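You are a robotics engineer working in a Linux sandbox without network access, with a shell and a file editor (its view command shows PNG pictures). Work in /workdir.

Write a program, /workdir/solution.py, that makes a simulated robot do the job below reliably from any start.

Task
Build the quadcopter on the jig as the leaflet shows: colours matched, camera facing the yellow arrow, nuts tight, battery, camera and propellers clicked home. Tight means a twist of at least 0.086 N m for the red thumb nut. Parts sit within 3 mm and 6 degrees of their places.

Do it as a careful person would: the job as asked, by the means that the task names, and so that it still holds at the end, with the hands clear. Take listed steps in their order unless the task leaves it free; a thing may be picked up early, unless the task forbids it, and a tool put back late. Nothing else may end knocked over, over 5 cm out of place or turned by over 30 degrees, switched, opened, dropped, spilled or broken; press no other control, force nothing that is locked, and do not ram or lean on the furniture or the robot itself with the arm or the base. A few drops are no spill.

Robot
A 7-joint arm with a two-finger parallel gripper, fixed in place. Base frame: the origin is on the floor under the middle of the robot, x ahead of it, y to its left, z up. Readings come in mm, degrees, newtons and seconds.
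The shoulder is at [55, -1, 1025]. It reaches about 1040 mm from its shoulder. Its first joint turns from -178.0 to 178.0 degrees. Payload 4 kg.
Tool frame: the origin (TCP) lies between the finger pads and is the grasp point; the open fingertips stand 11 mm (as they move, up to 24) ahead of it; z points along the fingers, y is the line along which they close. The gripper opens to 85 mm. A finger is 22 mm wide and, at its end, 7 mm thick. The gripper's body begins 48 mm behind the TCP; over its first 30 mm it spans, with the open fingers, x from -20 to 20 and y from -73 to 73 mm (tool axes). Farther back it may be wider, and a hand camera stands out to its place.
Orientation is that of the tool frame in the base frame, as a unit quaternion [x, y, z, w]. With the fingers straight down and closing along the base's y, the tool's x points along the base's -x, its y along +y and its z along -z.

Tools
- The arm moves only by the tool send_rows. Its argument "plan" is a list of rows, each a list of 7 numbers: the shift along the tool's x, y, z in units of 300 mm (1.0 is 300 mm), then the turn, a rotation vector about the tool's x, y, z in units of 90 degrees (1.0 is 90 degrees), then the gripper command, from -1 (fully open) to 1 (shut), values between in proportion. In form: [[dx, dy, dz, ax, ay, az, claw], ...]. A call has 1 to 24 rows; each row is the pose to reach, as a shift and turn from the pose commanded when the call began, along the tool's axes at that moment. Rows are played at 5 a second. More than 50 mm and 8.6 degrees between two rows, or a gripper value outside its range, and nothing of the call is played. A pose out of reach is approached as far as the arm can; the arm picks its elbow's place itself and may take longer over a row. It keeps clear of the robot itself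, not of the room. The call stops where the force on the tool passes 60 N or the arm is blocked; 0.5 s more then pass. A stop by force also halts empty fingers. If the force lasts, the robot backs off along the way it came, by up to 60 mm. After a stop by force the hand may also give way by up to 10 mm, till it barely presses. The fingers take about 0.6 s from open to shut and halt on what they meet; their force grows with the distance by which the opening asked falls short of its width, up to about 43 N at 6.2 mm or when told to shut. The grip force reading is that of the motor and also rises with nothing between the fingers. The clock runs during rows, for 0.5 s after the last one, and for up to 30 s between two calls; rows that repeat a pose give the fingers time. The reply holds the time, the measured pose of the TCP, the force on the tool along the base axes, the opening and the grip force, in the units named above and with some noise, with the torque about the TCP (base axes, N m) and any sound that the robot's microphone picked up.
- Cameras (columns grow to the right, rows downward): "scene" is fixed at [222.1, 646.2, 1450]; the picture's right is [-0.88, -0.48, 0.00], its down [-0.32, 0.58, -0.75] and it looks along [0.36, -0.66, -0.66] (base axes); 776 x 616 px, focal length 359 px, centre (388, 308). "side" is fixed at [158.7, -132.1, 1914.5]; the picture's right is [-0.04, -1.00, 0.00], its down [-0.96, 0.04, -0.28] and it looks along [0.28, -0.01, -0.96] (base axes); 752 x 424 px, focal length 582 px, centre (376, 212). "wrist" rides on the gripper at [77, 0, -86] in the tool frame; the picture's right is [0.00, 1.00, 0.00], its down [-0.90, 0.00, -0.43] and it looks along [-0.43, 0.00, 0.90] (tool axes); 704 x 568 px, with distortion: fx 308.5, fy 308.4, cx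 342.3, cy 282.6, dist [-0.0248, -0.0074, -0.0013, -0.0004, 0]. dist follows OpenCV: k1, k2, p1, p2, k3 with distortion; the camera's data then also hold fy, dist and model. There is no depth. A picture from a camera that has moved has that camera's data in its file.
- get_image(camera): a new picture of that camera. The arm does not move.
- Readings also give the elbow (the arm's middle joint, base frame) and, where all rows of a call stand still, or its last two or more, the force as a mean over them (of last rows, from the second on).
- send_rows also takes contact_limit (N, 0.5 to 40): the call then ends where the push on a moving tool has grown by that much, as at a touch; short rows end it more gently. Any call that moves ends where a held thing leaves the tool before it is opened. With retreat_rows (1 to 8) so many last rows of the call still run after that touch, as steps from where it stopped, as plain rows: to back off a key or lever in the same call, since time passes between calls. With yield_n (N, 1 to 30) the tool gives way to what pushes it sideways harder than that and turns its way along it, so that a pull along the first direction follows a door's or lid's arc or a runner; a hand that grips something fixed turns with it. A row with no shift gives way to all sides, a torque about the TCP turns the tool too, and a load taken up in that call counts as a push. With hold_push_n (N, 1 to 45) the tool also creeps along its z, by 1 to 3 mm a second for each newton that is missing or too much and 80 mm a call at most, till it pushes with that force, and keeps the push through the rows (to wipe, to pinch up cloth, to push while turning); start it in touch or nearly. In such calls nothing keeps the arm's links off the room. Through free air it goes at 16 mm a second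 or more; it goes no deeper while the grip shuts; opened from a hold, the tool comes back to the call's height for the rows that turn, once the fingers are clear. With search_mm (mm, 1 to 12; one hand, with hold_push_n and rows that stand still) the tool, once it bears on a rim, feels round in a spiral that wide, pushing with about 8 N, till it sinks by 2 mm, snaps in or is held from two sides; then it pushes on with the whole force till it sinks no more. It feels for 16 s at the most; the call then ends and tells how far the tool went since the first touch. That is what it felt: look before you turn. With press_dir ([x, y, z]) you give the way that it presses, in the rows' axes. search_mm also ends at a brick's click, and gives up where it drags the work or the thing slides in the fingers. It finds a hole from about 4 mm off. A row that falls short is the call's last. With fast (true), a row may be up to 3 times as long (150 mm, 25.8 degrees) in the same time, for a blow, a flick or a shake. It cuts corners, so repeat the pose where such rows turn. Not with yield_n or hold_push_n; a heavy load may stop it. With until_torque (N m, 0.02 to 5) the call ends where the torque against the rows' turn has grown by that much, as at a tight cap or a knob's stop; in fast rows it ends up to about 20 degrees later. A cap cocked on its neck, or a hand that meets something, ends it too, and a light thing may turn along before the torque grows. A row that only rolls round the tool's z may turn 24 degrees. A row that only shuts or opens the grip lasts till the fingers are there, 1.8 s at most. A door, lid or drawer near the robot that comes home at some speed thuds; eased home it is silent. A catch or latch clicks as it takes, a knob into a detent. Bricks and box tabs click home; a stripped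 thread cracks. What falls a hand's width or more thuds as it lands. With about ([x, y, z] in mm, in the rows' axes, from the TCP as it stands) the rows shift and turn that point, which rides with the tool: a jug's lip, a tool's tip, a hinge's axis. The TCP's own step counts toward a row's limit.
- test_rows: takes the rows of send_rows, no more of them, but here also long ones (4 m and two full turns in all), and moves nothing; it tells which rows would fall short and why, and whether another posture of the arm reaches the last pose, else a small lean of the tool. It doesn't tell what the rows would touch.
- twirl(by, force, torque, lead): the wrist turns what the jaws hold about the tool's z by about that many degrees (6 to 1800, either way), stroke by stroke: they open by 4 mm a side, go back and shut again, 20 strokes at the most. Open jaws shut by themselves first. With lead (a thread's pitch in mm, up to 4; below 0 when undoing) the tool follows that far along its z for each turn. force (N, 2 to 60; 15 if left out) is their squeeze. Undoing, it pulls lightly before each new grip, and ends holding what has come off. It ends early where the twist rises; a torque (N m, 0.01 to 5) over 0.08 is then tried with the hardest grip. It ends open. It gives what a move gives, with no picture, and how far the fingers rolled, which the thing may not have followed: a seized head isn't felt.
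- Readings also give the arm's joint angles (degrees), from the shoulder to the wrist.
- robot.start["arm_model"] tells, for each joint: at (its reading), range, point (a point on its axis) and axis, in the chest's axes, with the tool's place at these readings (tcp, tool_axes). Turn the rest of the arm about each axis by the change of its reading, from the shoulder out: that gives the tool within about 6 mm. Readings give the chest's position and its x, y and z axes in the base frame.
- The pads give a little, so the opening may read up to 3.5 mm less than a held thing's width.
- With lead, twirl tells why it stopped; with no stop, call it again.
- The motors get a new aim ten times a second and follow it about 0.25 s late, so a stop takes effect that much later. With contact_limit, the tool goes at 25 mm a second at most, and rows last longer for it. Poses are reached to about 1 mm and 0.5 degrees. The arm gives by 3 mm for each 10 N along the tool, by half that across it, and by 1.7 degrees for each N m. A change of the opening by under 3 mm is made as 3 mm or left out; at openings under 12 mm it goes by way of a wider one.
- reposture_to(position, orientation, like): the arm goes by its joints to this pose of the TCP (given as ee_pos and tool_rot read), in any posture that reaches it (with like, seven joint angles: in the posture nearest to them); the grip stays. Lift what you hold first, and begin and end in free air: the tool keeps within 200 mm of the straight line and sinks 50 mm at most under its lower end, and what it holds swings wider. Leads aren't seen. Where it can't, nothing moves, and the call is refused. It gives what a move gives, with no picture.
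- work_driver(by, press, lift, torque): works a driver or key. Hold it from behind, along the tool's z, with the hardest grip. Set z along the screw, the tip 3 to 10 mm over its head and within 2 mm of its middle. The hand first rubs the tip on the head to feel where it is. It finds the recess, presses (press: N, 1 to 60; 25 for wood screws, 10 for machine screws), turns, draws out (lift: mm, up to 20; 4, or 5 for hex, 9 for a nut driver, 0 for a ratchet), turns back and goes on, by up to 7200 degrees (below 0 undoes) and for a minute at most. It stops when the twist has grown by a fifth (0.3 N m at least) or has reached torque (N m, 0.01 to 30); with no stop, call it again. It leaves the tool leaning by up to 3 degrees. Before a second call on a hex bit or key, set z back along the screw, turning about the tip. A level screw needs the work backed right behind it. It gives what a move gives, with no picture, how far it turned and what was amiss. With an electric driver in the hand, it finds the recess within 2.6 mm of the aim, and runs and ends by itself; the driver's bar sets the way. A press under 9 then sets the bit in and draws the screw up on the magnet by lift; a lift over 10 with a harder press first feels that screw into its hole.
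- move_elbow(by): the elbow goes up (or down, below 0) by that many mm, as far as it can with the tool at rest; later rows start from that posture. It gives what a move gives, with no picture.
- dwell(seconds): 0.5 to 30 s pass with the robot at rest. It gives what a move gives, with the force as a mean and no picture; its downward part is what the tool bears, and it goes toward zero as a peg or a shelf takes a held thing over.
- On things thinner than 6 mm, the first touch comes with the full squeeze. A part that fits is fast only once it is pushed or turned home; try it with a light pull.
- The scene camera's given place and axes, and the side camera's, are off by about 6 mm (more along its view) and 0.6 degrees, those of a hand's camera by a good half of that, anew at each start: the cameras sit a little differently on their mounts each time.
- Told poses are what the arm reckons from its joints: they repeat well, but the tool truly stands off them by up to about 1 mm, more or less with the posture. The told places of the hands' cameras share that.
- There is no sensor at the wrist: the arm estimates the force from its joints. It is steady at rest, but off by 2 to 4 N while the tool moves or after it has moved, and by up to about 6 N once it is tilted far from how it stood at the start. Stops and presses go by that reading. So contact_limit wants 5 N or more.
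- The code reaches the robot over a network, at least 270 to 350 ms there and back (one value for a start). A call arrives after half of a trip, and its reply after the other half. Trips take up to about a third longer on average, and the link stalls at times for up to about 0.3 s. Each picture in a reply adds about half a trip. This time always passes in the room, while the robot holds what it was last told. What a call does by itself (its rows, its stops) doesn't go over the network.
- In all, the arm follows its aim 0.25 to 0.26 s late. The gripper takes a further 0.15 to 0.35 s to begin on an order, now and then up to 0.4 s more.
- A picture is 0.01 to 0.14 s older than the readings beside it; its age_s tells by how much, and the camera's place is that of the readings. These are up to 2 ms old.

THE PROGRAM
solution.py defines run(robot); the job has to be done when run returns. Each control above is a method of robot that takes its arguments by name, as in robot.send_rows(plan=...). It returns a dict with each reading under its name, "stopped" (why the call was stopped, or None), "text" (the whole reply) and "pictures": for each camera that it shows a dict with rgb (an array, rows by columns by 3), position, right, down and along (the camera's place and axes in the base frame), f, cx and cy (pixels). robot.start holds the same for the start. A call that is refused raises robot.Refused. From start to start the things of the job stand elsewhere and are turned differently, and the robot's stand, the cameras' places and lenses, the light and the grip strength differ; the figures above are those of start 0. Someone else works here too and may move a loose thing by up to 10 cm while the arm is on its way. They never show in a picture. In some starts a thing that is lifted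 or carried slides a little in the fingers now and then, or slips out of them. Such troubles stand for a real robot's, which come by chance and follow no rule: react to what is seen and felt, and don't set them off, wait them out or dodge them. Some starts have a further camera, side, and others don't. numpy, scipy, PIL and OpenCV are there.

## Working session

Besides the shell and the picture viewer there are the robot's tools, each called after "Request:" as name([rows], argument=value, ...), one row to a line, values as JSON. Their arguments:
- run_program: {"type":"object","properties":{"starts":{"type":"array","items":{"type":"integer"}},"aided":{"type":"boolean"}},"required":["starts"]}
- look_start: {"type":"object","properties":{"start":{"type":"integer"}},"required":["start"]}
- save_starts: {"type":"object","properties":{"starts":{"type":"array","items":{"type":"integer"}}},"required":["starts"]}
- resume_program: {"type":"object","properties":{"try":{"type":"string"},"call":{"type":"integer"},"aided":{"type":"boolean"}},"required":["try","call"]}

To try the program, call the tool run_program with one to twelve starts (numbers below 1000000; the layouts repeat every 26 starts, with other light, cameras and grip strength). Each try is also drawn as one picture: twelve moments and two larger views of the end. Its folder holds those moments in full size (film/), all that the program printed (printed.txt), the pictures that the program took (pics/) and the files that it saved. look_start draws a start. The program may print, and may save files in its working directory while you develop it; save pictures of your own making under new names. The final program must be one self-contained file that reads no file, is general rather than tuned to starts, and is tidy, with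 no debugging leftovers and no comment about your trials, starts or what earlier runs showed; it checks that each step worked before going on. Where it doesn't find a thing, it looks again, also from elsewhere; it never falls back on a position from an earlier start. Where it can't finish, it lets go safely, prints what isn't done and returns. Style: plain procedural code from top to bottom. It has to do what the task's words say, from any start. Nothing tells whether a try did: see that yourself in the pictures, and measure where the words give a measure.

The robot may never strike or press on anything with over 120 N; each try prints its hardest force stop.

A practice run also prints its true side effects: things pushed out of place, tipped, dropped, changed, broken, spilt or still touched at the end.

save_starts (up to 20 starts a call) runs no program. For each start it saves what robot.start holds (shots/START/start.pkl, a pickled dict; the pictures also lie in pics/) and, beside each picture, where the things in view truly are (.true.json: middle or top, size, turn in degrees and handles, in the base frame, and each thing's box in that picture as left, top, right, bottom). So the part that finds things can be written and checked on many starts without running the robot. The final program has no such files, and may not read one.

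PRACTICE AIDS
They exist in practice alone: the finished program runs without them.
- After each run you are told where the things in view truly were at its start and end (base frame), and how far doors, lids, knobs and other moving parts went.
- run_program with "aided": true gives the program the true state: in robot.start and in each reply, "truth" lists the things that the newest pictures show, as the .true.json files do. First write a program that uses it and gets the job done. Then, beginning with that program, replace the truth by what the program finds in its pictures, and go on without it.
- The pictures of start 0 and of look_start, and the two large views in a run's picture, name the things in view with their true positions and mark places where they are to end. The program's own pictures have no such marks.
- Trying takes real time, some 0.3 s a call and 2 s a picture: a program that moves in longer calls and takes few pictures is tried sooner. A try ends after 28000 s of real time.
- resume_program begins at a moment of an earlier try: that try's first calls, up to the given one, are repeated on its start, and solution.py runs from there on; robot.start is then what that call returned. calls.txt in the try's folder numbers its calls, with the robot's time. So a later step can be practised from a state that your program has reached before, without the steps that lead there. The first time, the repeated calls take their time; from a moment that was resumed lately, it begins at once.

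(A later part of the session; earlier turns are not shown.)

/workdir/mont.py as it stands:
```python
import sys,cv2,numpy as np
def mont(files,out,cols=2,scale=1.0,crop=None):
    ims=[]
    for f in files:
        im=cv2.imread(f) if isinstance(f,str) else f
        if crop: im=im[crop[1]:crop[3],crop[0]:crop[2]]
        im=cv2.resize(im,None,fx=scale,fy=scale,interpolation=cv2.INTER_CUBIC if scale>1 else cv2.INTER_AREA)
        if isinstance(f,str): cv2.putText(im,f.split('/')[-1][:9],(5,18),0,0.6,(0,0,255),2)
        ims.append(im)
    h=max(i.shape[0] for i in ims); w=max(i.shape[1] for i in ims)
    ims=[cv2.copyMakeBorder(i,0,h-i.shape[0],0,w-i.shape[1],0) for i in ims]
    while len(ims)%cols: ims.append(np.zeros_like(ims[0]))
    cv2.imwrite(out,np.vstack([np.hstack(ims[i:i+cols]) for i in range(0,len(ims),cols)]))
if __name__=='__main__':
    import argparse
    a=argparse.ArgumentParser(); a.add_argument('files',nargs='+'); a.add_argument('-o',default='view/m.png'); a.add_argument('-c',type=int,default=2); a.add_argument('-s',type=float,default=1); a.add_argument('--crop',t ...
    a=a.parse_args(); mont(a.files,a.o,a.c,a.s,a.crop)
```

View /workdir/view/m.png

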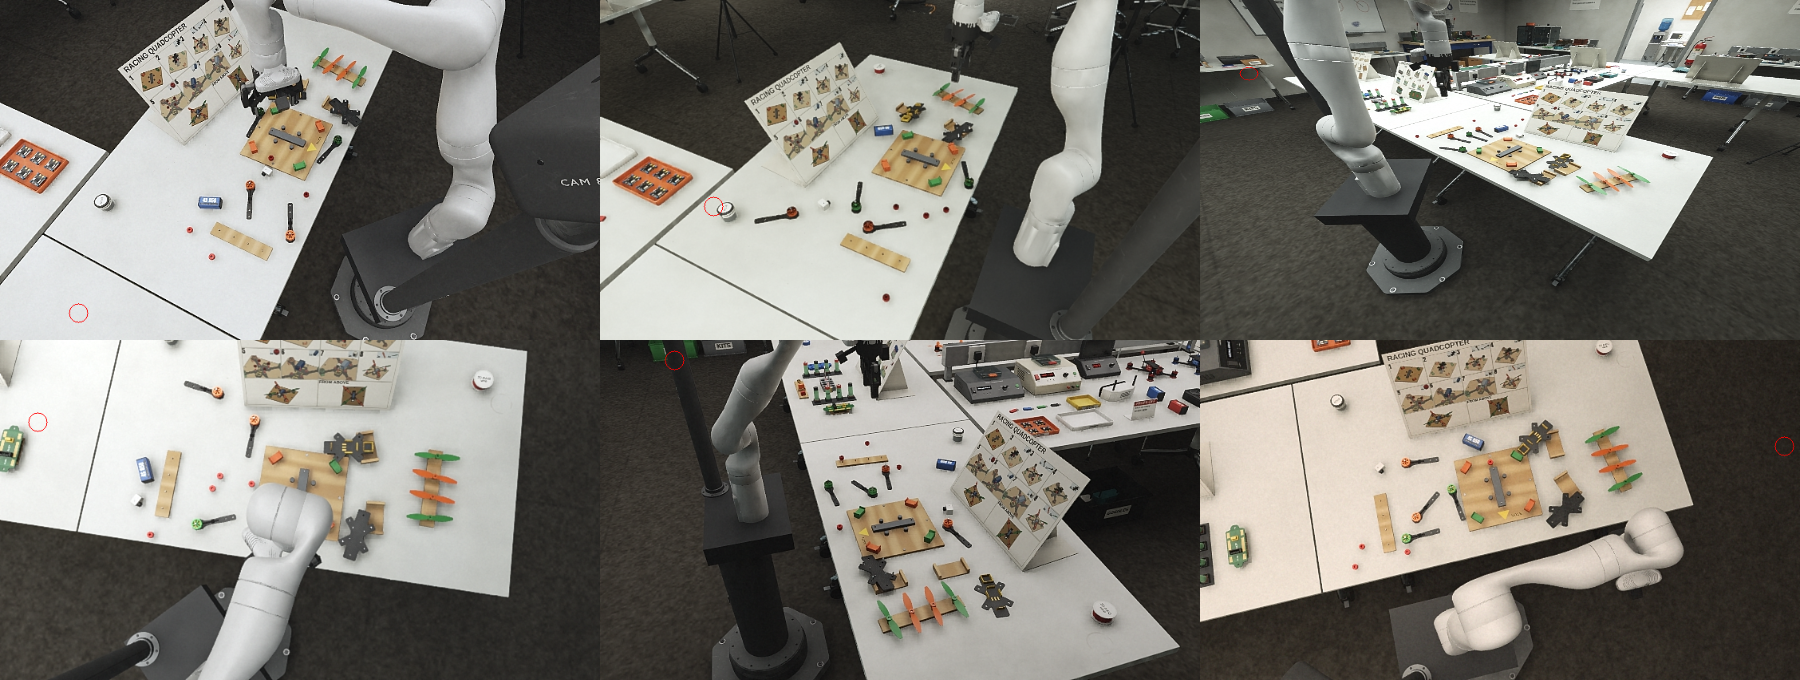

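Request:
run_program(starts=[1,3,5,7,8,9,10,14,15,20,22,24])

```text
start 1: the program ran to its end; ended at 21 s after 10 calls; force stops 0; side effects: none; picture: runs/006_start1/film.png
truly, at the start (base frame, mm): studded bottom plate middle [447.0, 119.0, 767.0], turned 15.0 degrees; green motor arm middle [146.0, 425.0, 758.0], turned 146.0 degrees; orange motor arm middle [256.0, 395.0, 758.0], turned 39.0 degrees; green motor arm middle [251.0, 522.0, 758.0], turned -94.0 degrees; orange motor arm middle [153.0, 762.0, 758.0], turned 1.0 degrees; top deck middle [576.0, 291.0, 762.0], turned 167.0 degrees; red thumb nut middle [298.0, 673.0, 747.0], turned 104.0 degrees; red thumb nut middle [450.0, 738.0, 747.0], turned -40.0 degrees; red thumb nut middle [-1.0, 628.0, 747.0], turned -51.0 degrees; red thumb nut middle [180.0, 472.0, 747.0], turned -80.0 degrees; blue flight battery middle [356.0, 571.0, 753.0], turned -62.0 degrees; white nose camera middle [38.0, 604.0, 750.0], turned -158.0 degrees; green two-blade propeller middle [698.0, 114.0, 764.0], turned -54.0 degrees; orange two-blade propeller middle [747.0, 144.0, 764.0], turned -61.0 degrees; green two-blade propeller middle [846.0, 205.0, 764.0], turned -56.0 degrees; orange two-blade propeller middle [796.0, 175.0, 764.0], turned -63.0 degrees
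truly, at the end (base frame, mm): studded bottom plate middle [447.0, 119.0, 767.0], turned 15.0 degrees; green motor arm middle [146.0, 425.0, 758.0], turned 146.0 degrees; orange motor arm middle [256.0, 395.0, 758.0], turned 39.0 degrees; green motor arm middle [251.0, 522.0, 758.0], turned -94.0 degrees; orange motor arm middle [153.0, 762.0, 758.0], turned 1.0 degrees; top deck middle [576.0, 291.0, 762.0], turned 167.0 degrees; red thumb nut middle [298.0, 673.0, 747.0], turned 104.0 degrees; red thumb nut middle [450.0, 738.0, 747.0], turned -40.0 degrees; red thumb nut middle [-1.0, 628.0, 747.0], turned -51.0 degrees; red thumb nut middle [180.0, 472.0, 747.0], turned -80.0 degrees; blue flight battery middle [356.0, 571.0, 753.0], turned -62.0 degrees; white nose camera middle [38.0, 604.0, 750.0], turned -158.0 degrees; green two-blade propeller middle [698.0, 114.0, 764.0], turned -54.0 degrees; orange two-blade propeller middle [747.0, 144.0, 764.0], turned -61.0 degrees; green two-blade propeller middle [846.0, 205.0, 764.0], turned -56.0 degrees; orange two-blade propeller middle [796.0, 175.0, 764.0], turned -63.0 degrees

start 3: the program ran to its end; ended at 20 s after 10 calls; force stops 0; side effects: none; picture: runs/006_start3/film.png
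truly, at the start (base frame, mm): studded bottom plate middle [465.0, 184.0, 763.0], turned -157.0 degrees; green motor arm middle [211.0, 753.0, 758.0], turned -147.0 degrees; orange motor arm middle [33.0, 620.0, 758.0], turned -102.0 degrees; green motor arm middle [194.0, 464.0, 758.0], turned 14.0 degrees; orange motor arm middle [257.0, 257.0, 758.0], turned 133.0 degrees; top deck middle [597.0, 326.0, 758.0], turned -130.0 degrees; red thumb nut middle [297.0, 322.0, 756.0], turned 84.0 degrees; red thumb nut middle [212.0, 369.0, 747.0], turned -161.0 degrees; red thumb nut middle [425.0, 510.0, 747.0], turned 21.0 degrees; red thumb nut middle [336.0, 485.0, 747.0], turned 41.0 degrees; blue flight battery middle [115.0, 510.0, 753.0], turned -43.0 degrees; white nose camera middle [247.0, 607.0, 750.0], turned 127.0 degrees; green two-blade propeller middle [603.0, 14.0, 764.0], turned -40.0 degrees; orange two-blade propeller middle [643.0, 56.0, 764.0], turned -47.0 degrees; green two-blade propeller middle [723.0, 140.0, 764.0], turned -42.0 degrees; orange two-blade propeller middle [683.0, 98.0, 764.0], turned -49.0 degrees
truly, at the end (base frame, mm): studded bottom plate middle [465.0, 184.0, 763.0], turned -157.0 degrees; green motor arm middle [211.0, 753.0, 758.0], turned -147.0 degrees; orange motor arm middle [33.0, 620.0, 758.0], turned -102.0 degrees; green motor arm middle [194.0, 464.0, 758.0], turned 14.0 degrees; orange motor arm middle [257.0, 257.0, 758.0], turned 133.0 degrees; top deck middle [597.0, 326.0, 758.0], turned -130.0 degrees; red thumb nut middle [297.0, 322.0, 756.0], turned 84.0 degrees; red thumb nut middle [212.0, 369.0, 747.0], turned -161.0 degrees; red thumb nut middle [425.0, 510.0, 747.0], turned 21.0 degrees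; red thumb nut middle [336.0, 485.0, 747.0], turned 41.0 degrees; blue flight battery middle [115.0, 510.0, 753.0], turned -43.0 degrees; white nose camera middle [247.0, 607.0, 750.0], turned 127.0 degrees; green two-blade propeller middle [603.0, 14.0, 764.0], turned -40.0 degrees; orange two-blade propeller middle [643.0, 56.0, 764.0], turned -47.0 degrees; green two-blade propeller middle [723.0, 140.0, 764.0], turned -42.0 degrees; orange two-blade propeller middle [683.0, 98.0, 764.0], turned -49.0 degrees

start 5: the program ran to its end; ended at 21 s after 10 calls; force stops 0; side effects: none; picture: runs/006_start5/film.png
truly, at the start (base frame, mm): studded bottom plate middle [541.0, -46.0, 765.0], turned 126.0 degrees; green motor arm middle [244.0, 269.0, 758.0], turned 141.0 degrees; orange motor arm middle [400.0, 352.0, 758.0], turned -83.0 degrees; green motor arm middle [534.0, 441.0, 758.0], turned -51.0 degrees; orange motor arm middle [334.0, 290.0, 758.0], turned 130.0 degrees; top deck middle [762.0, 81.0, 763.0], turned 129.0 degrees; red thumb nut middle [293.0, 563.0, 747.0], turned 67.0 degrees; red thumb nut middle [330.0, 204.0, 747.0], turned 47.0 degrees; red thumb nut middle [193.0, 518.0, 747.0], turned 13.0 degrees; red thumb nut middle [267.0, 360.0, 747.0], turned 109.0 degrees; blue flight battery middle [99.0, 466.0, 753.0], turned 57.0 degrees; white nose camera middle [677.0, 294.0, 750.0], turned 62.0 degrees; green two-blade propeller middle [702.0, -149.0, 764.0], turned -59.0 degrees; orange two-blade propeller middle [754.0, -123.0, 764.0], turned -66.0 degrees; green two-blade propeller middle [857.0, -70.0, 764.0], turned -61.0 degrees; orange two-blade propeller middle [805.0, -96.0, 764.0], turned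 -68.0 degrees
truly, at the end (base frame, mm): studded bottom plate middle [541.0, -46.0, 765.0], turned 126.0 degrees; green motor arm middle [244.0, 269.0, 758.0], turned 141.0 degrees; orange motor arm middle [400.0, 352.0, 758.0], turned -83.0 degrees; green motor arm middle [534.0, 441.0, 758.0], turned -51.0 degrees; orange motor arm middle [334.0, 290.0, 758.0], turned 130.0 degrees; top deck middle [762.0, 81.0, 763.0], turned 129.0 degrees; red thumb nut middle [293.0, 563.0, 747.0], turned 67.0 degrees; red thumb nut middle [330.0, 204.0, 747.0], turned 47.0 degrees; red thumb nut middle [267.0, 360.0, 747.0], turned 109.0 degrees; blue flight battery middle [99.0, 466.0, 753.0], turned 57.0 degrees; white nose camera middle [677.0, 294.0, 750.0], turned 62.0 degrees; green two-blade propeller middle [702.0, -149.0, 764.0], turned -59.0 degrees; orange two-blade propeller middle [754.0, -123.0, 764.0], turned -66.0 degrees; green two-blade propeller middle [857.0, -70.0, 764.0], turned -61.0 degrees; orange two-blade propeller middle [805.0, -96.0, 764.0], turned -68.0 degrees

start 7: the program ran to its end; ended at 21 s after 10 calls; force stops 0; side effects: none; picture: runs/006_start7/film.png
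truly, at the start (base frame, mm): studded bottom plate middle [317.0, -104.0, 756.0], turned -156.0 degrees; green motor arm middle [305.0, 84.0, 758.0], turned 60.0 degrees; orange motor arm middle [546.0, 372.0, 758.0], turned -164.0 degrees; green motor arm middle [537.0, 158.0, 758.0], turned -1.0 degrees; orange motor arm middle [391.0, 141.0, 758.0], turned 93.0 degrees; top deck middle [571.0, -247.0, 763.0], turned 82.0 degrees; red thumb nut middle [376.0, 230.0, 747.0], turned -85.0 degrees; red thumb nut middle [580.0, 102.0, 747.0], turned 39.0 degrees; red thumb nut middle [549.0, 46.0, 747.0], turned -163.0 degrees; red thumb nut middle [500.0, -19.0, 756.0], turned 10.0 degrees; blue flight battery middle [617.0, 3.0, 753.0], turned 169.0 degrees; white nose camera middle [311.0, 361.0, 750.0], turned 101.0 degrees; green two-blade propeller middle [337.0, -470.0, 764.0], turned -85.0 degrees; orange two-blade propeller middle [395.0, -469.0, 764.0], turned -92.0 degrees; green two-blade propeller middle [511.0, -466.0, 764.0], turned -87.0 degrees; orange two-blade propeller middle [453.0, -468.0, 764.0], turned -94.0 degrees
truly, at the end (base frame, mm): studded bottom plate middle [317.0, -104.0, 756.0], turned -156.0 degrees; green motor arm middle [305.0, 84.0, 758.0], turned 60.0 degrees; orange motor arm middle [546.0, 372.0, 758.0], turned -164.0 degrees; green motor arm middle [537.0, 158.0, 758.0], turned -1.0 degrees; orange motor arm middle [391.0, 141.0, 758.0], turned 93.0 degrees; top deck middle [571.0, -247.0, 763.0], turned 82.0 degrees; red thumb nut middle [376.0, 230.0, 747.0], turned -85.0 degrees; red thumb nut middle [580.0, 102.0, 747.0], turned 39.0 degrees; red thumb nut middle [549.0, 46.0, 747.0], turned -163.0 degrees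; red thumb nut middle [500.0, -19.0, 756.0], turned 10.0 degrees; blue flight battery middle [617.0, 3.0, 753.0], turned 169.0 degrees; white nose camera middle [311.0, 361.0, 750.0], turned 101.0 degrees; green two-blade propeller middle [337.0, -470.0, 764.0], turned -85.0 degrees; orange two-blade propeller middle [395.0, -469.0, 764.0], turned -92.0 degrees; green two-blade propeller middle [511.0, -466.0, 764.0], turned -87.0 degrees; orange two-blade propeller middle [453.0, -468.0, 764.0], turned -94.0 degrees

start 8: the program ran to its end; ended at 22 s after 10 calls; force stops 0; side effects: none; picture: runs/006_start8/film.png
truly, at the start (base frame, mm): studded bottom plate middle [585.0, 72.0, 764.0], turned 124.0 degrees; green motor arm middle [291.0, 338.0, 758.0], turned 156.0 degrees; orange motor arm middle [517.0, 473.0, 758.0], turned 43.0 degrees; green motor arm middle [395.0, 194.0, 758.0], turned 141.0 degrees; orange motor arm middle [488.0, 672.0, 758.0], turned -56.0 degrees; top deck middle [716.0, 282.0, 760.0], turned 52.0 degrees; red thumb nut middle [436.0, 360.0, 747.0], turned 113.0 degrees; red thumb nut middle [129.0, 410.0, 747.0], turned -163.0 degrees; red thumb nut middle [340.0, 415.0, 747.0], turned 57.0 degrees; red thumb nut middle [378.0, 432.0, 747.0], turned -111.0 degrees; blue flight battery middle [218.0, 568.0, 753.0], turned -20.0 degrees; white nose camera middle [153.0, 509.0, 750.0], turned -83.0 degrees; green two-blade propeller middle [773.0, -9.0, 764.0], turned -42.0 degrees; orange two-blade propeller middle [815.0, 31.0, 764.0], turned -49.0 degrees; green two-blade propeller middle [898.0, 112.0, 764.0], turned -44.0 degrees; orange two-blade propeller middle [856.0, 72.0, 764.0], turned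 -51.0 degrees
truly, at the end (base frame, mm): studded bottom plate middle [585.0, 72.0, 764.0], turned 124.0 degrees; green motor arm middle [291.0, 338.0, 758.0], turned 156.0 degrees; orange motor arm middle [517.0, 473.0, 758.0], turned 43.0 degrees; green motor arm middle [395.0, 194.0, 758.0], turned 141.0 degrees; orange motor arm middle [488.0, 672.0, 758.0], turned -56.0 degrees; top deck middle [716.0, 282.0, 760.0], turned 52.0 degrees; red thumb nut middle [436.0, 360.0, 747.0], turned 113.0 degrees; red thumb nut middle [129.0, 410.0, 747.0], turned -163.0 degrees; red thumb nut middle [340.0, 415.0, 747.0], turned 57.0 degrees; red thumb nut middle [378.0, 432.0, 747.0], turned -111.0 degrees; blue flight battery middle [218.0, 568.0, 753.0], turned -20.0 degrees; white nose camera middle [153.0, 509.0, 750.0], turned -83.0 degrees; green two-blade propeller middle [773.0, -9.0, 764.0], turned -42.0 degrees; orange two-blade propeller middle [815.0, 31.0, 764.0], turned -49.0 degrees; green two-blade propeller middle [898.0, 112.0, 764.0], turned -44.0 degrees; orange two-blade propeller middle [856.0, 72.0, 764.0], turned -51.0 degrees

start 9: the program ran to its end; ended at 21 s after 10 calls; force stops 0; side effects: none; picture: runs/006_start9/film.png
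truly, at the start (base frame, mm): studded bottom plate middle [565.0, 53.0, 764.0], turned -138.0 degrees; green motor arm middle [135.0, 426.0, 758.0], turned -43.0 degrees; orange motor arm middle [485.0, 609.0, 758.0], turned 22.0 degrees; green motor arm middle [528.0, 494.0, 758.0], turned -74.0 degrees; orange motor arm middle [218.0, 573.0, 758.0], turned -134.0 degrees; top deck middle [719.0, 171.0, 759.0], turned 36.0 degrees; red thumb nut middle [367.0, 211.0, 747.0], turned 141.0 degrees; red thumb nut middle [302.0, 423.0, 747.0], turned -179.0 degrees; red thumb nut middle [346.0, 599.0, 747.0], turned -114.0 degrees; red thumb nut middle [263.0, 392.0, 747.0], turned 58.0 degrees; blue flight battery middle [460.0, 408.0, 753.0], turned -166.0 degrees; white nose camera middle [601.0, 415.0, 750.0], turned 87.0 degrees; green two-blade propeller middle [695.0, -51.0, 764.0], turned -55.0 degrees; orange two-blade propeller middle [745.0, -21.0, 764.0], turned -62.0 degrees; green two-blade propeller middle [845.0, 38.0, 764.0], turned -57.0 degrees; orange two-blade propeller middle [795.0, 9.0, 764.0], turned -64.0 degrees
truly, at the end (base frame, mm): studded bottom plate middle [565.0, 53.0, 764.0], turned -138.0 degrees; green motor arm middle [135.0, 426.0, 758.0], turned -43.0 degrees; orange motor arm middle [485.0, 609.0, 758.0], turned 22.0 degrees; green motor arm middle [528.0, 494.0, 758.0], turned -74.0 degrees; orange motor arm middle [218.0, 573.0, 758.0], turned -134.0 degrees; top deck middle [719.0, 171.0, 759.0], turned 36.0 degrees; red thumb nut middle [367.0, 211.0, 747.0], turned 141.0 degrees; red thumb nut middle [302.0, 423.0, 747.0], turned -179.0 degrees; red thumb nut middle [346.0, 599.0, 747.0], turned -114.0 degrees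; red thumb nut middle [263.0, 392.0, 747.0], turned 58.0 degrees; blue flight battery middle [460.0, 408.0, 753.0], turned -166.0 degrees; white nose camera middle [601.0, 415.0, 750.0], turned 87.0 degrees; green two-blade propeller middle [695.0, -51.0, 764.0], turned -55.0 degrees; orange two-blade propeller middle [745.0, -21.0, 764.0], turned -62.0 degrees; green two-blade propeller middle [845.0, 38.0, 764.0], turned -57.0 degrees; orange two-blade propeller middle [795.0, 9.0, 764.0], turned -64.0 degrees

start 10: the program ran to its end; ended at 21 s after 10 calls; force stops 0; side effects: none; picture: runs/006_start10/film.png
truly, at the start (base frame, mm): studded bottom plate middle [364.0, -371.0, 763.0], turned -170.0 degrees; green motor arm middle [315.0, 27.0, 758.0], turned 95.0 degrees; orange motor arm middle [632.0, -280.0, 758.0], turned 106.0 degrees; green motor arm middle [424.0, 31.0, 758.0], turned -63.0 degrees; orange motor arm middle [516.0, 66.0, 758.0], turned 82.0 degrees; top deck middle [631.0, -527.0, 746.0], turned 174.0 degrees; red thumb nut middle [304.0, -151.0, 747.0], turned -160.0 degrees; red thumb nut middle [507.0, 318.0, 747.0], turned 120.0 degrees; red thumb nut middle [575.0, 119.0, 747.0], turned 179.0 degrees; red thumb nut middle [388.0, 226.0, 755.0], turned -153.0 degrees; blue flight battery middle [740.0, 77.0, 753.0], turned 57.0 degrees; white nose camera middle [649.0, -166.0, 750.0], turned 158.0 degrees; green two-blade propeller middle [347.0, -538.0, 764.0], turned -82.0 degrees; orange two-blade propeller middle [405.0, -534.0, 764.0], turned -89.0 degrees; green two-blade propeller middle [520.0, -525.0, 764.0], turned -84.0 degrees; orange two-blade propeller middle [463.0, -529.0, 764.0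], turned -91.0 degrees
truly, at the end (base frame, mm): studded bottom plate middle [364.0, -371.0, 763.0], turned -170.0 degrees; green motor arm middle [315.0, 27.0, 758.0], turned 95.0 degrees; orange motor arm middle [632.0, -280.0, 758.0], turned 106.0 degrees; green motor arm middle [424.0, 31.0, 758.0], turned -63.0 degrees; orange motor arm middle [516.0, 66.0, 758.0], turned 82.0 degrees; top deck middle [631.0, -527.0, 746.0], turned 174.0 degrees; red thumb nut middle [304.0, -151.0, 747.0], turned -160.0 degrees; red thumb nut middle [507.0, 318.0, 747.0], turned 120.0 degrees; red thumb nut middle [575.0, 119.0, 747.0], turned 179.0 degrees; red thumb nut middle [388.0, 226.0, 755.0], turned -153.0 degrees; blue flight battery middle [740.0, 77.0, 753.0], turned 57.0 degrees; white nose camera middle [649.0, -166.0, 750.0], turned 158.0 degrees; green two-blade propeller middle [347.0, -538.0, 764.0], turned -82.0 degrees; orange two-blade propeller middle [405.0, -534.0, 764.0], turned -89.0 degrees; green two-blade propeller middle [520.0, -525.0, 764.0], turned -84.0 degrees; orange two-blade propeller middle [463.0, -529.0, 764.0], turned -91.0 degrees

start 14: the program ran to its end; ended at 22 s after 10 calls; force stops 0; side effects: none; picture: runs/006_start14/film.png
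truly, at the start (base frame, mm): studded bottom plate middle [493.0, 150.0, 761.0], turned 62.0 degrees; green motor arm middle [187.0, 392.0, 758.0], turned 69.0 degrees; orange motor arm middle [62.0, 688.0, 758.0], turned -135.0 degrees; green motor arm middle [283.0, 497.0, 758.0], turned 136.0 degrees; orange motor arm middle [187.0, 566.0, 758.0], turned -144.0 degrees; top deck middle [578.0, 367.0, 751.0], turned -137.0 degrees; red thumb nut middle [338.0, 512.0, 747.0], turned -179.0 degrees; red thumb nut middle [190.0, 749.0, 747.0], turned -91.0 degrees; red thumb nut middle [272.0, 654.0, 747.0], turned 108.0 degrees; red thumb nut middle [333.0, 634.0, 747.0], turned 159.0 degrees; blue flight battery middle [488.0, 458.0, 753.0], turned -66.0 degrees; white nose camera middle [397.0, 573.0, 750.0], turned 104.0 degrees; green two-blade propeller middle [596.0, -66.0, 764.0], turned -23.0 degrees; orange two-blade propeller middle [623.0, -14.0, 764.0], turned -30.0 degrees; green two-blade propeller middle [676.0, 89.0, 764.0], turned -25.0 degrees; orange two-blade propeller middle [649.0, 38.0, 764.0], turned -32.0 degrees
truly, at the end (base frame, mm): studded bottom plate middle [493.0, 150.0, 761.0], turned 62.0 degrees; green motor arm middle [187.0, 392.0, 758.0], turned 69.0 degrees; orange motor arm middle [62.0, 688.0, 758.0], turned -135.0 degrees; green motor arm middle [283.0, 497.0, 758.0], turned 136.0 degrees; orange motor arm middle [187.0, 566.0, 758.0], turned -144.0 degrees; top deck middle [578.0, 367.0, 751.0], turned -137.0 degrees; red thumb nut middle [338.0, 512.0, 747.0], turned -179.0 degrees; red thumb nut middle [190.0, 749.0, 747.0], turned -91.0 degrees; red thumb nut middle [272.0, 654.0, 747.0], turned 108.0 degrees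; red thumb nut middle [333.0, 634.0, 747.0], turned 159.0 degrees; blue flight battery middle [488.0, 458.0, 753.0], turned -66.0 degrees; white nose camera middle [397.0, 573.0, 750.0], turned 104.0 degrees; green two-blade propeller middle [596.0, -66.0, 764.0], turned -23.0 degrees; orange two-blade propeller middle [623.0, -14.0, 764.0], turned -30.0 degrees; green two-blade propeller middle [676.0, 89.0, 764.0], turned -25.0 degrees; orange two-blade propeller middle [649.0, 38.0, 764.0], turned -32.0 degrees

start 15: the program ran to its end; ended at 21 s after 10 calls; force stops 0; side effects: none; picture: runs/006_start15/film.png
truly, at the start (base frame, mm): studded bottom plate middle [449.0, -194.0, 766.0], turned 1.0 degrees; green motor arm middle [596.0, 169.0, 758.0], turned 77.0 degrees; orange motor arm middle [538.0, 380.0, 758.0], turned -73.0 degrees; green motor arm middle [504.0, 173.0, 758.0], turned 70.0 degrees; orange motor arm middle [319.0, 161.0, 758.0], turned 66.0 degrees; top deck middle [316.0, -70.0, 752.0], turned -165.0 degrees; red thumb nut middle [717.0, 321.0, 747.0], turned 161.0 degrees; red thumb nut middle [289.0, 246.0, 747.0], turned -154.0 degrees; red thumb nut middle [531.0, 7.0, 756.0], turned 35.0 degrees; red thumb nut middle [397.0, 115.0, 747.0], turned -171.0 degrees; blue flight battery middle [753.0, 152.0, 753.0], turned 8.0 degrees; white nose camera middle [535.0, 280.0, 750.0], turned 167.0 degrees; green two-blade propeller middle [362.0, -435.0, 764.0], turned -71.0 degrees; orange two-blade propeller middle [418.0, -419.0, 764.0], turned -78.0 degrees; green two-blade propeller middle [530.0, -389.0, 764.0], turned -73.0 degrees; orange two-blade propeller middle [474.0, -404.0, 764.0],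 turned -80.0 degrees
truly, at the end (base frame, mm): studded bottom plate middle [449.0, -194.0, 766.0], turned 1.0 degrees; green motor arm middle [596.0, 169.0, 758.0], turned 77.0 degrees; orange motor arm middle [538.0, 380.0, 758.0], turned -73.0 degrees; green motor arm middle [504.0, 173.0, 758.0], turned 70.0 degrees; orange motor arm middle [319.0, 161.0, 758.0], turned 66.0 degrees; top deck middle [316.0, -70.0, 752.0], turned -165.0 degrees; red thumb nut middle [717.0, 321.0, 747.0], turned 161.0 degrees; red thumb nut middle [289.0, 246.0, 747.0], turned -154.0 degrees; red thumb nut middle [531.0, 7.0, 756.0], turned 35.0 degrees; red thumb nut middle [397.0, 115.0, 747.0], turned -171.0 degrees; blue flight battery middle [753.0, 152.0, 753.0], turned 8.0 degrees; white nose camera middle [535.0, 280.0, 750.0], turned 167.0 degrees; green two-blade propeller middle [362.0, -435.0, 764.0], turned -71.0 degrees; orange two-blade propeller middle [418.0, -419.0, 764.0], turned -78.0 degrees; green two-blade propeller middle [530.0, -389.0, 764.0], turned -73.0 degrees; orange two-blade propeller middle [474.0, -404.0, 764.0], turned -80.0 degrees

start 20: the program ran to its end; ended at 19 s after 10 calls; force stops 0; side effects: none; picture: runs/006_start20/film.png
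truly, at the start (base frame, mm): studded bottom plate middle [496.0, 192.0, 766.0], turned -140.0 degrees; green motor arm middle [272.0, 575.0, 758.0], turned 37.0 degrees; orange motor arm middle [339.0, 782.0, 758.0], turned 17.0 degrees; green motor arm middle [140.0, 794.0, 758.0], turned -4.0 degrees; orange motor arm middle [183.0, 501.0, 758.0], turned 148.0 degrees; top deck middle [592.0, 323.0, 760.0], turned -154.0 degrees; red thumb nut middle [-2.0, 607.0, 747.0], turned 32.0 degrees; red thumb nut middle [91.0, 659.0, 747.0], turned 25.0 degrees; red thumb nut middle [354.0, 661.0, 747.0], turned -54.0 degrees; red thumb nut middle [343.0, 350.0, 756.0], turned -105.0 degrees; blue flight battery middle [407.0, 531.0, 753.0], turned -87.0 degrees; white nose camera middle [485.0, 443.0, 750.0], turned 180.0 degrees; green two-blade propeller middle [675.0, 11.0, 764.0], turned -26.0 degrees; orange two-blade propeller middle [704.0, 61.0, 764.0], turned -33.0 degrees; green two-blade propeller middle [762.0, 162.0, 764.0], turned -28.0 degrees; orange two-blade propeller middle [733.0, 112.0, 764.0], turned -35.0 degrees
truly, at the end (base frame, mm): studded bottom plate middle [496.0, 192.0, 766.0], turned -140.0 degrees; green motor arm middle [272.0, 575.0, 758.0], turned 37.0 degrees; orange motor arm middle [339.0, 782.0, 758.0], turned 17.0 degrees; green motor arm middle [140.0, 794.0, 758.0], turned -4.0 degrees; orange motor arm middle [183.0, 501.0, 758.0], turned 148.0 degrees; top deck middle [592.0, 323.0, 760.0], turned -154.0 degrees; red thumb nut middle [-2.0, 607.0, 747.0], turned 32.0 degrees; red thumb nut middle [91.0, 659.0, 747.0], turned 25.0 degrees; red thumb nut middle [354.0, 661.0, 747.0], turned -54.0 degrees; red thumb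 nut middle [343.0, 350.0, 756.0], turned -105.0 degrees; blue flight battery middle [407.0, 531.0, 753.0], turned -87.0 degrees; white nose camera middle [485.0, 443.0, 750.0], turned 180.0 degrees; green two-blade propeller middle [675.0, 11.0, 764.0], turned -26.0 degrees; orange two-blade propeller middle [704.0, 61.0, 764.0], turned -33.0 degrees; green two-blade propeller middle [762.0, 162.0, 764.0], turned -28.0 degrees; orange two-blade propeller middle [733.0, 112.0, 764.0], turned -35.0 degrees

start 22: the program ran to its end; ended at 22 s after 10 calls; force stops 0; side effects: none; picture: runs/006_start22/film.png
truly, at the start (base frame, mm): studded bottom plate middle [464.0, 116.0, 763.0], turned -52.0 degrees; green motor arm middle [265.0, 351.0, 758.0], turned 128.0 degrees; orange motor arm middle [77.0, 639.0, 758.0], turned -6.0 degrees; green motor arm middle [569.0, 474.0, 758.0], turned 150.0 degrees; orange motor arm middle [357.0, 490.0, 758.0], turned -78.0 degrees; top deck middle [836.0, 195.0, 746.0], turned -133.0 degrees; red thumb nut middle [210.0, 684.0, 747.0], turned -120.0 degrees; red thumb nut middle [259.0, 469.0, 747.0], turned -33.0 degrees; red thumb nut middle [432.0, 653.0, 747.0], turned 141.0 degrees; red thumb nut middle [283.0, 674.0, 747.0], turned -173.0 degrees; blue flight battery middle [347.0, 643.0, 753.0], turned 46.0 degrees; white nose camera middle [214.0, 518.0, 750.0], turned -117.0 degrees; green two-blade propeller middle [632.0, 13.0, 764.0], turned -78.0 degrees; orange two-blade propeller middle [690.0, 21.0, 764.0], turned -85.0 degrees; green two-blade propeller middle [805.0, 38.0, 764.0], turned -80.0 degrees; orange two-blade propeller middle [747.0, 30.0, 764.0], turned -87.0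 degrees
truly, at the end (base frame, mm): studded bottom plate middle [464.0, 116.0, 763.0], turned -52.0 degrees; green motor arm middle [265.0, 351.0, 758.0], turned 128.0 degrees; orange motor arm middle [77.0, 639.0, 758.0], turned -6.0 degrees; green motor arm middle [569.0, 474.0, 758.0], turned 150.0 degrees; orange motor arm middle [357.0, 490.0, 758.0], turned -78.0 degrees; top deck middle [836.0, 195.0, 746.0], turned -133.0 degrees; red thumb nut middle [210.0, 684.0, 747.0], turned -120.0 degrees; red thumb nut middle [259.0, 469.0, 747.0], turned -33.0 degrees; red thumb nut middle [432.0, 653.0, 747.0], turned 141.0 degrees; red thumb nut middle [283.0, 674.0, 747.0], turned -173.0 degrees; blue flight battery middle [347.0, 643.0, 753.0], turned 46.0 degrees; white nose camera middle [214.0, 518.0, 750.0], turned -117.0 degrees; green two-blade propeller middle [632.0, 13.0, 764.0], turned -78.0 degrees; orange two-blade propeller middle [690.0, 21.0, 764.0], turned -85.0 degrees; green two-blade propeller middle [805.0, 38.0, 764.0], turned -80.0 degrees; orange two-blade propeller middle [747.0, 30.0, 764.0], turned -87.0 degrees

start 24: the program ran to its end; ended at 22 s after 10 calls; force stops 0; side effects: none; picture: runs/006_start24/film.png
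truly, at the start (base frame, mm): studded bottom plate middle [586.0, 67.0, 764.0], turned 90.0 degrees; green motor arm middle [246.0, 325.0, 758.0], turned 129.0 degrees; orange motor arm middle [588.0, 461.0, 758.0], turned 87.0 degrees; green motor arm middle [496.0, 659.0, 758.0], turned 38.0 degrees; orange motor arm middle [345.0, 391.0, 758.0], turned 105.0 degrees; top deck middle [713.0, 236.0, 757.0], turned -114.0 degrees; red thumb nut middle [172.0, 584.0, 747.0], turned -107.0 degrees; red thumb nut middle [282.0, 513.0, 747.0], turned 83.0 degrees; red thumb nut middle [119.0, 633.0, 747.0], turned 158.0 degrees; red thumb nut middle [438.0, 429.0, 748.0], turned 43.0 degrees; blue flight battery middle [415.0, 487.0, 753.0], turned -106.0 degrees; white nose camera middle [397.0, 616.0, 750.0], turned 35.0 degrees; green two-blade propeller middle [739.0, -44.0, 764.0], turned -35.0 degrees; orange two-blade propeller middle [776.0, 1.0, 764.0], turned -42.0 degrees; green two-blade propeller middle [848.0, 92.0, 764.0], turned -37.0 degrees; orange two-blade propeller middle [812.0, 46.0, 764.0], turned -44.0 degrees
truly, at the end (base frame, mm): studded bottom plate middle [586.0, 67.0, 764.0], turned 90.0 degrees; green motor arm middle [246.0, 325.0, 758.0], turned 129.0 degrees; orange motor arm middle [588.0, 461.0, 758.0], turned 87.0 degrees; green motor arm middle [496.0, 659.0, 758.0], turned 38.0 degrees; orange motor arm middle [345.0, 391.0, 758.0], turned 105.0 degrees; top deck middle [713.0, 236.0, 757.0], turned -114.0 degrees; red thumb nut middle [172.0, 584.0, 747.0], turned -107.0 degrees; red thumb nut middle [282.0, 513.0, 747.0], turned 83.0 degrees; red thumb nut middle [119.0, 633.0, 747.0], turned 158.0 degrees; red thumb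 nut middle [438.0, 429.0, 748.0], turned 43.0 degrees; blue flight battery middle [415.0, 487.0, 753.0], turned -106.0 degrees; white nose camera middle [397.0, 616.0, 750.0], turned 35.0 degrees; green two-blade propeller middle [739.0, -44.0, 764.0], turned -35.0 degrees; orange two-blade propeller middle [776.0, 1.0, 764.0], turned -42.0 degrees; green two-blade propeller middle [848.0, 92.0, 764.0], turned -37.0 degrees; orange two-blade propeller middle [812.0, 46.0, 764.0], turned -44.0 degrees
```

```bash
cd /workdir; ls runs; cat runs/*_start8/log.txt; python3 mont.py runs/*_start8/pics/00[1-9]_wrist.png runs/*_start8/pics/01*_wrist.png -c 3 -s 0.85
```

```text
003_start0
004_start0
005_start0
006_start1
006_start10
006_start14
006_start15
006_start20
006_start22
006_start24
006_start3
006_start5
006_start7
006_start8
006_start9
go [  85.  469. 1060.] 8.2 [84.5, 469.5, 1060.1] [ 87.   6.  -0. 103.  -0.  46.   0.] [86.5, 5.8, -0.2, 103.2, -0.3, 46.0, 0.3] None
go [ 336.  380. 1060.] 11.6 [336.7, 380.5, 1059.8] [ 54.   6.  -0. 103.  -0.  46.   0.] [55.0, 5.8, 1.7, 103.2, -1.1, 46.1, 1.4] None
go [ 499.  168. 1060.] 14.8 [499.0, 168.1, 1060.0] [ 21.   6.  -0. 103.  -0.  46.   0.] [24.9, 5.5, 4.7, 103.7, -1.2, 45.6, 1.5] None
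go [ 520.  -98. 1060.] 18.0 [519.9, -98.0, 1060.3] [-12.   6.  -0. 103.  -0.  46.   0.] [-7.1, 5.7, 6.1, 103.4, -1.8, 46.0, 2.1] None
go [ 392. -332. 1060.] 21.4 [391.9, -332.3, 1059.7] [-45.   6.  -0. 103.  -0.  46.   0.] [-41.6, 5.6, 4.1, 103.6, -1.1, 45.8, 1.3] None
```

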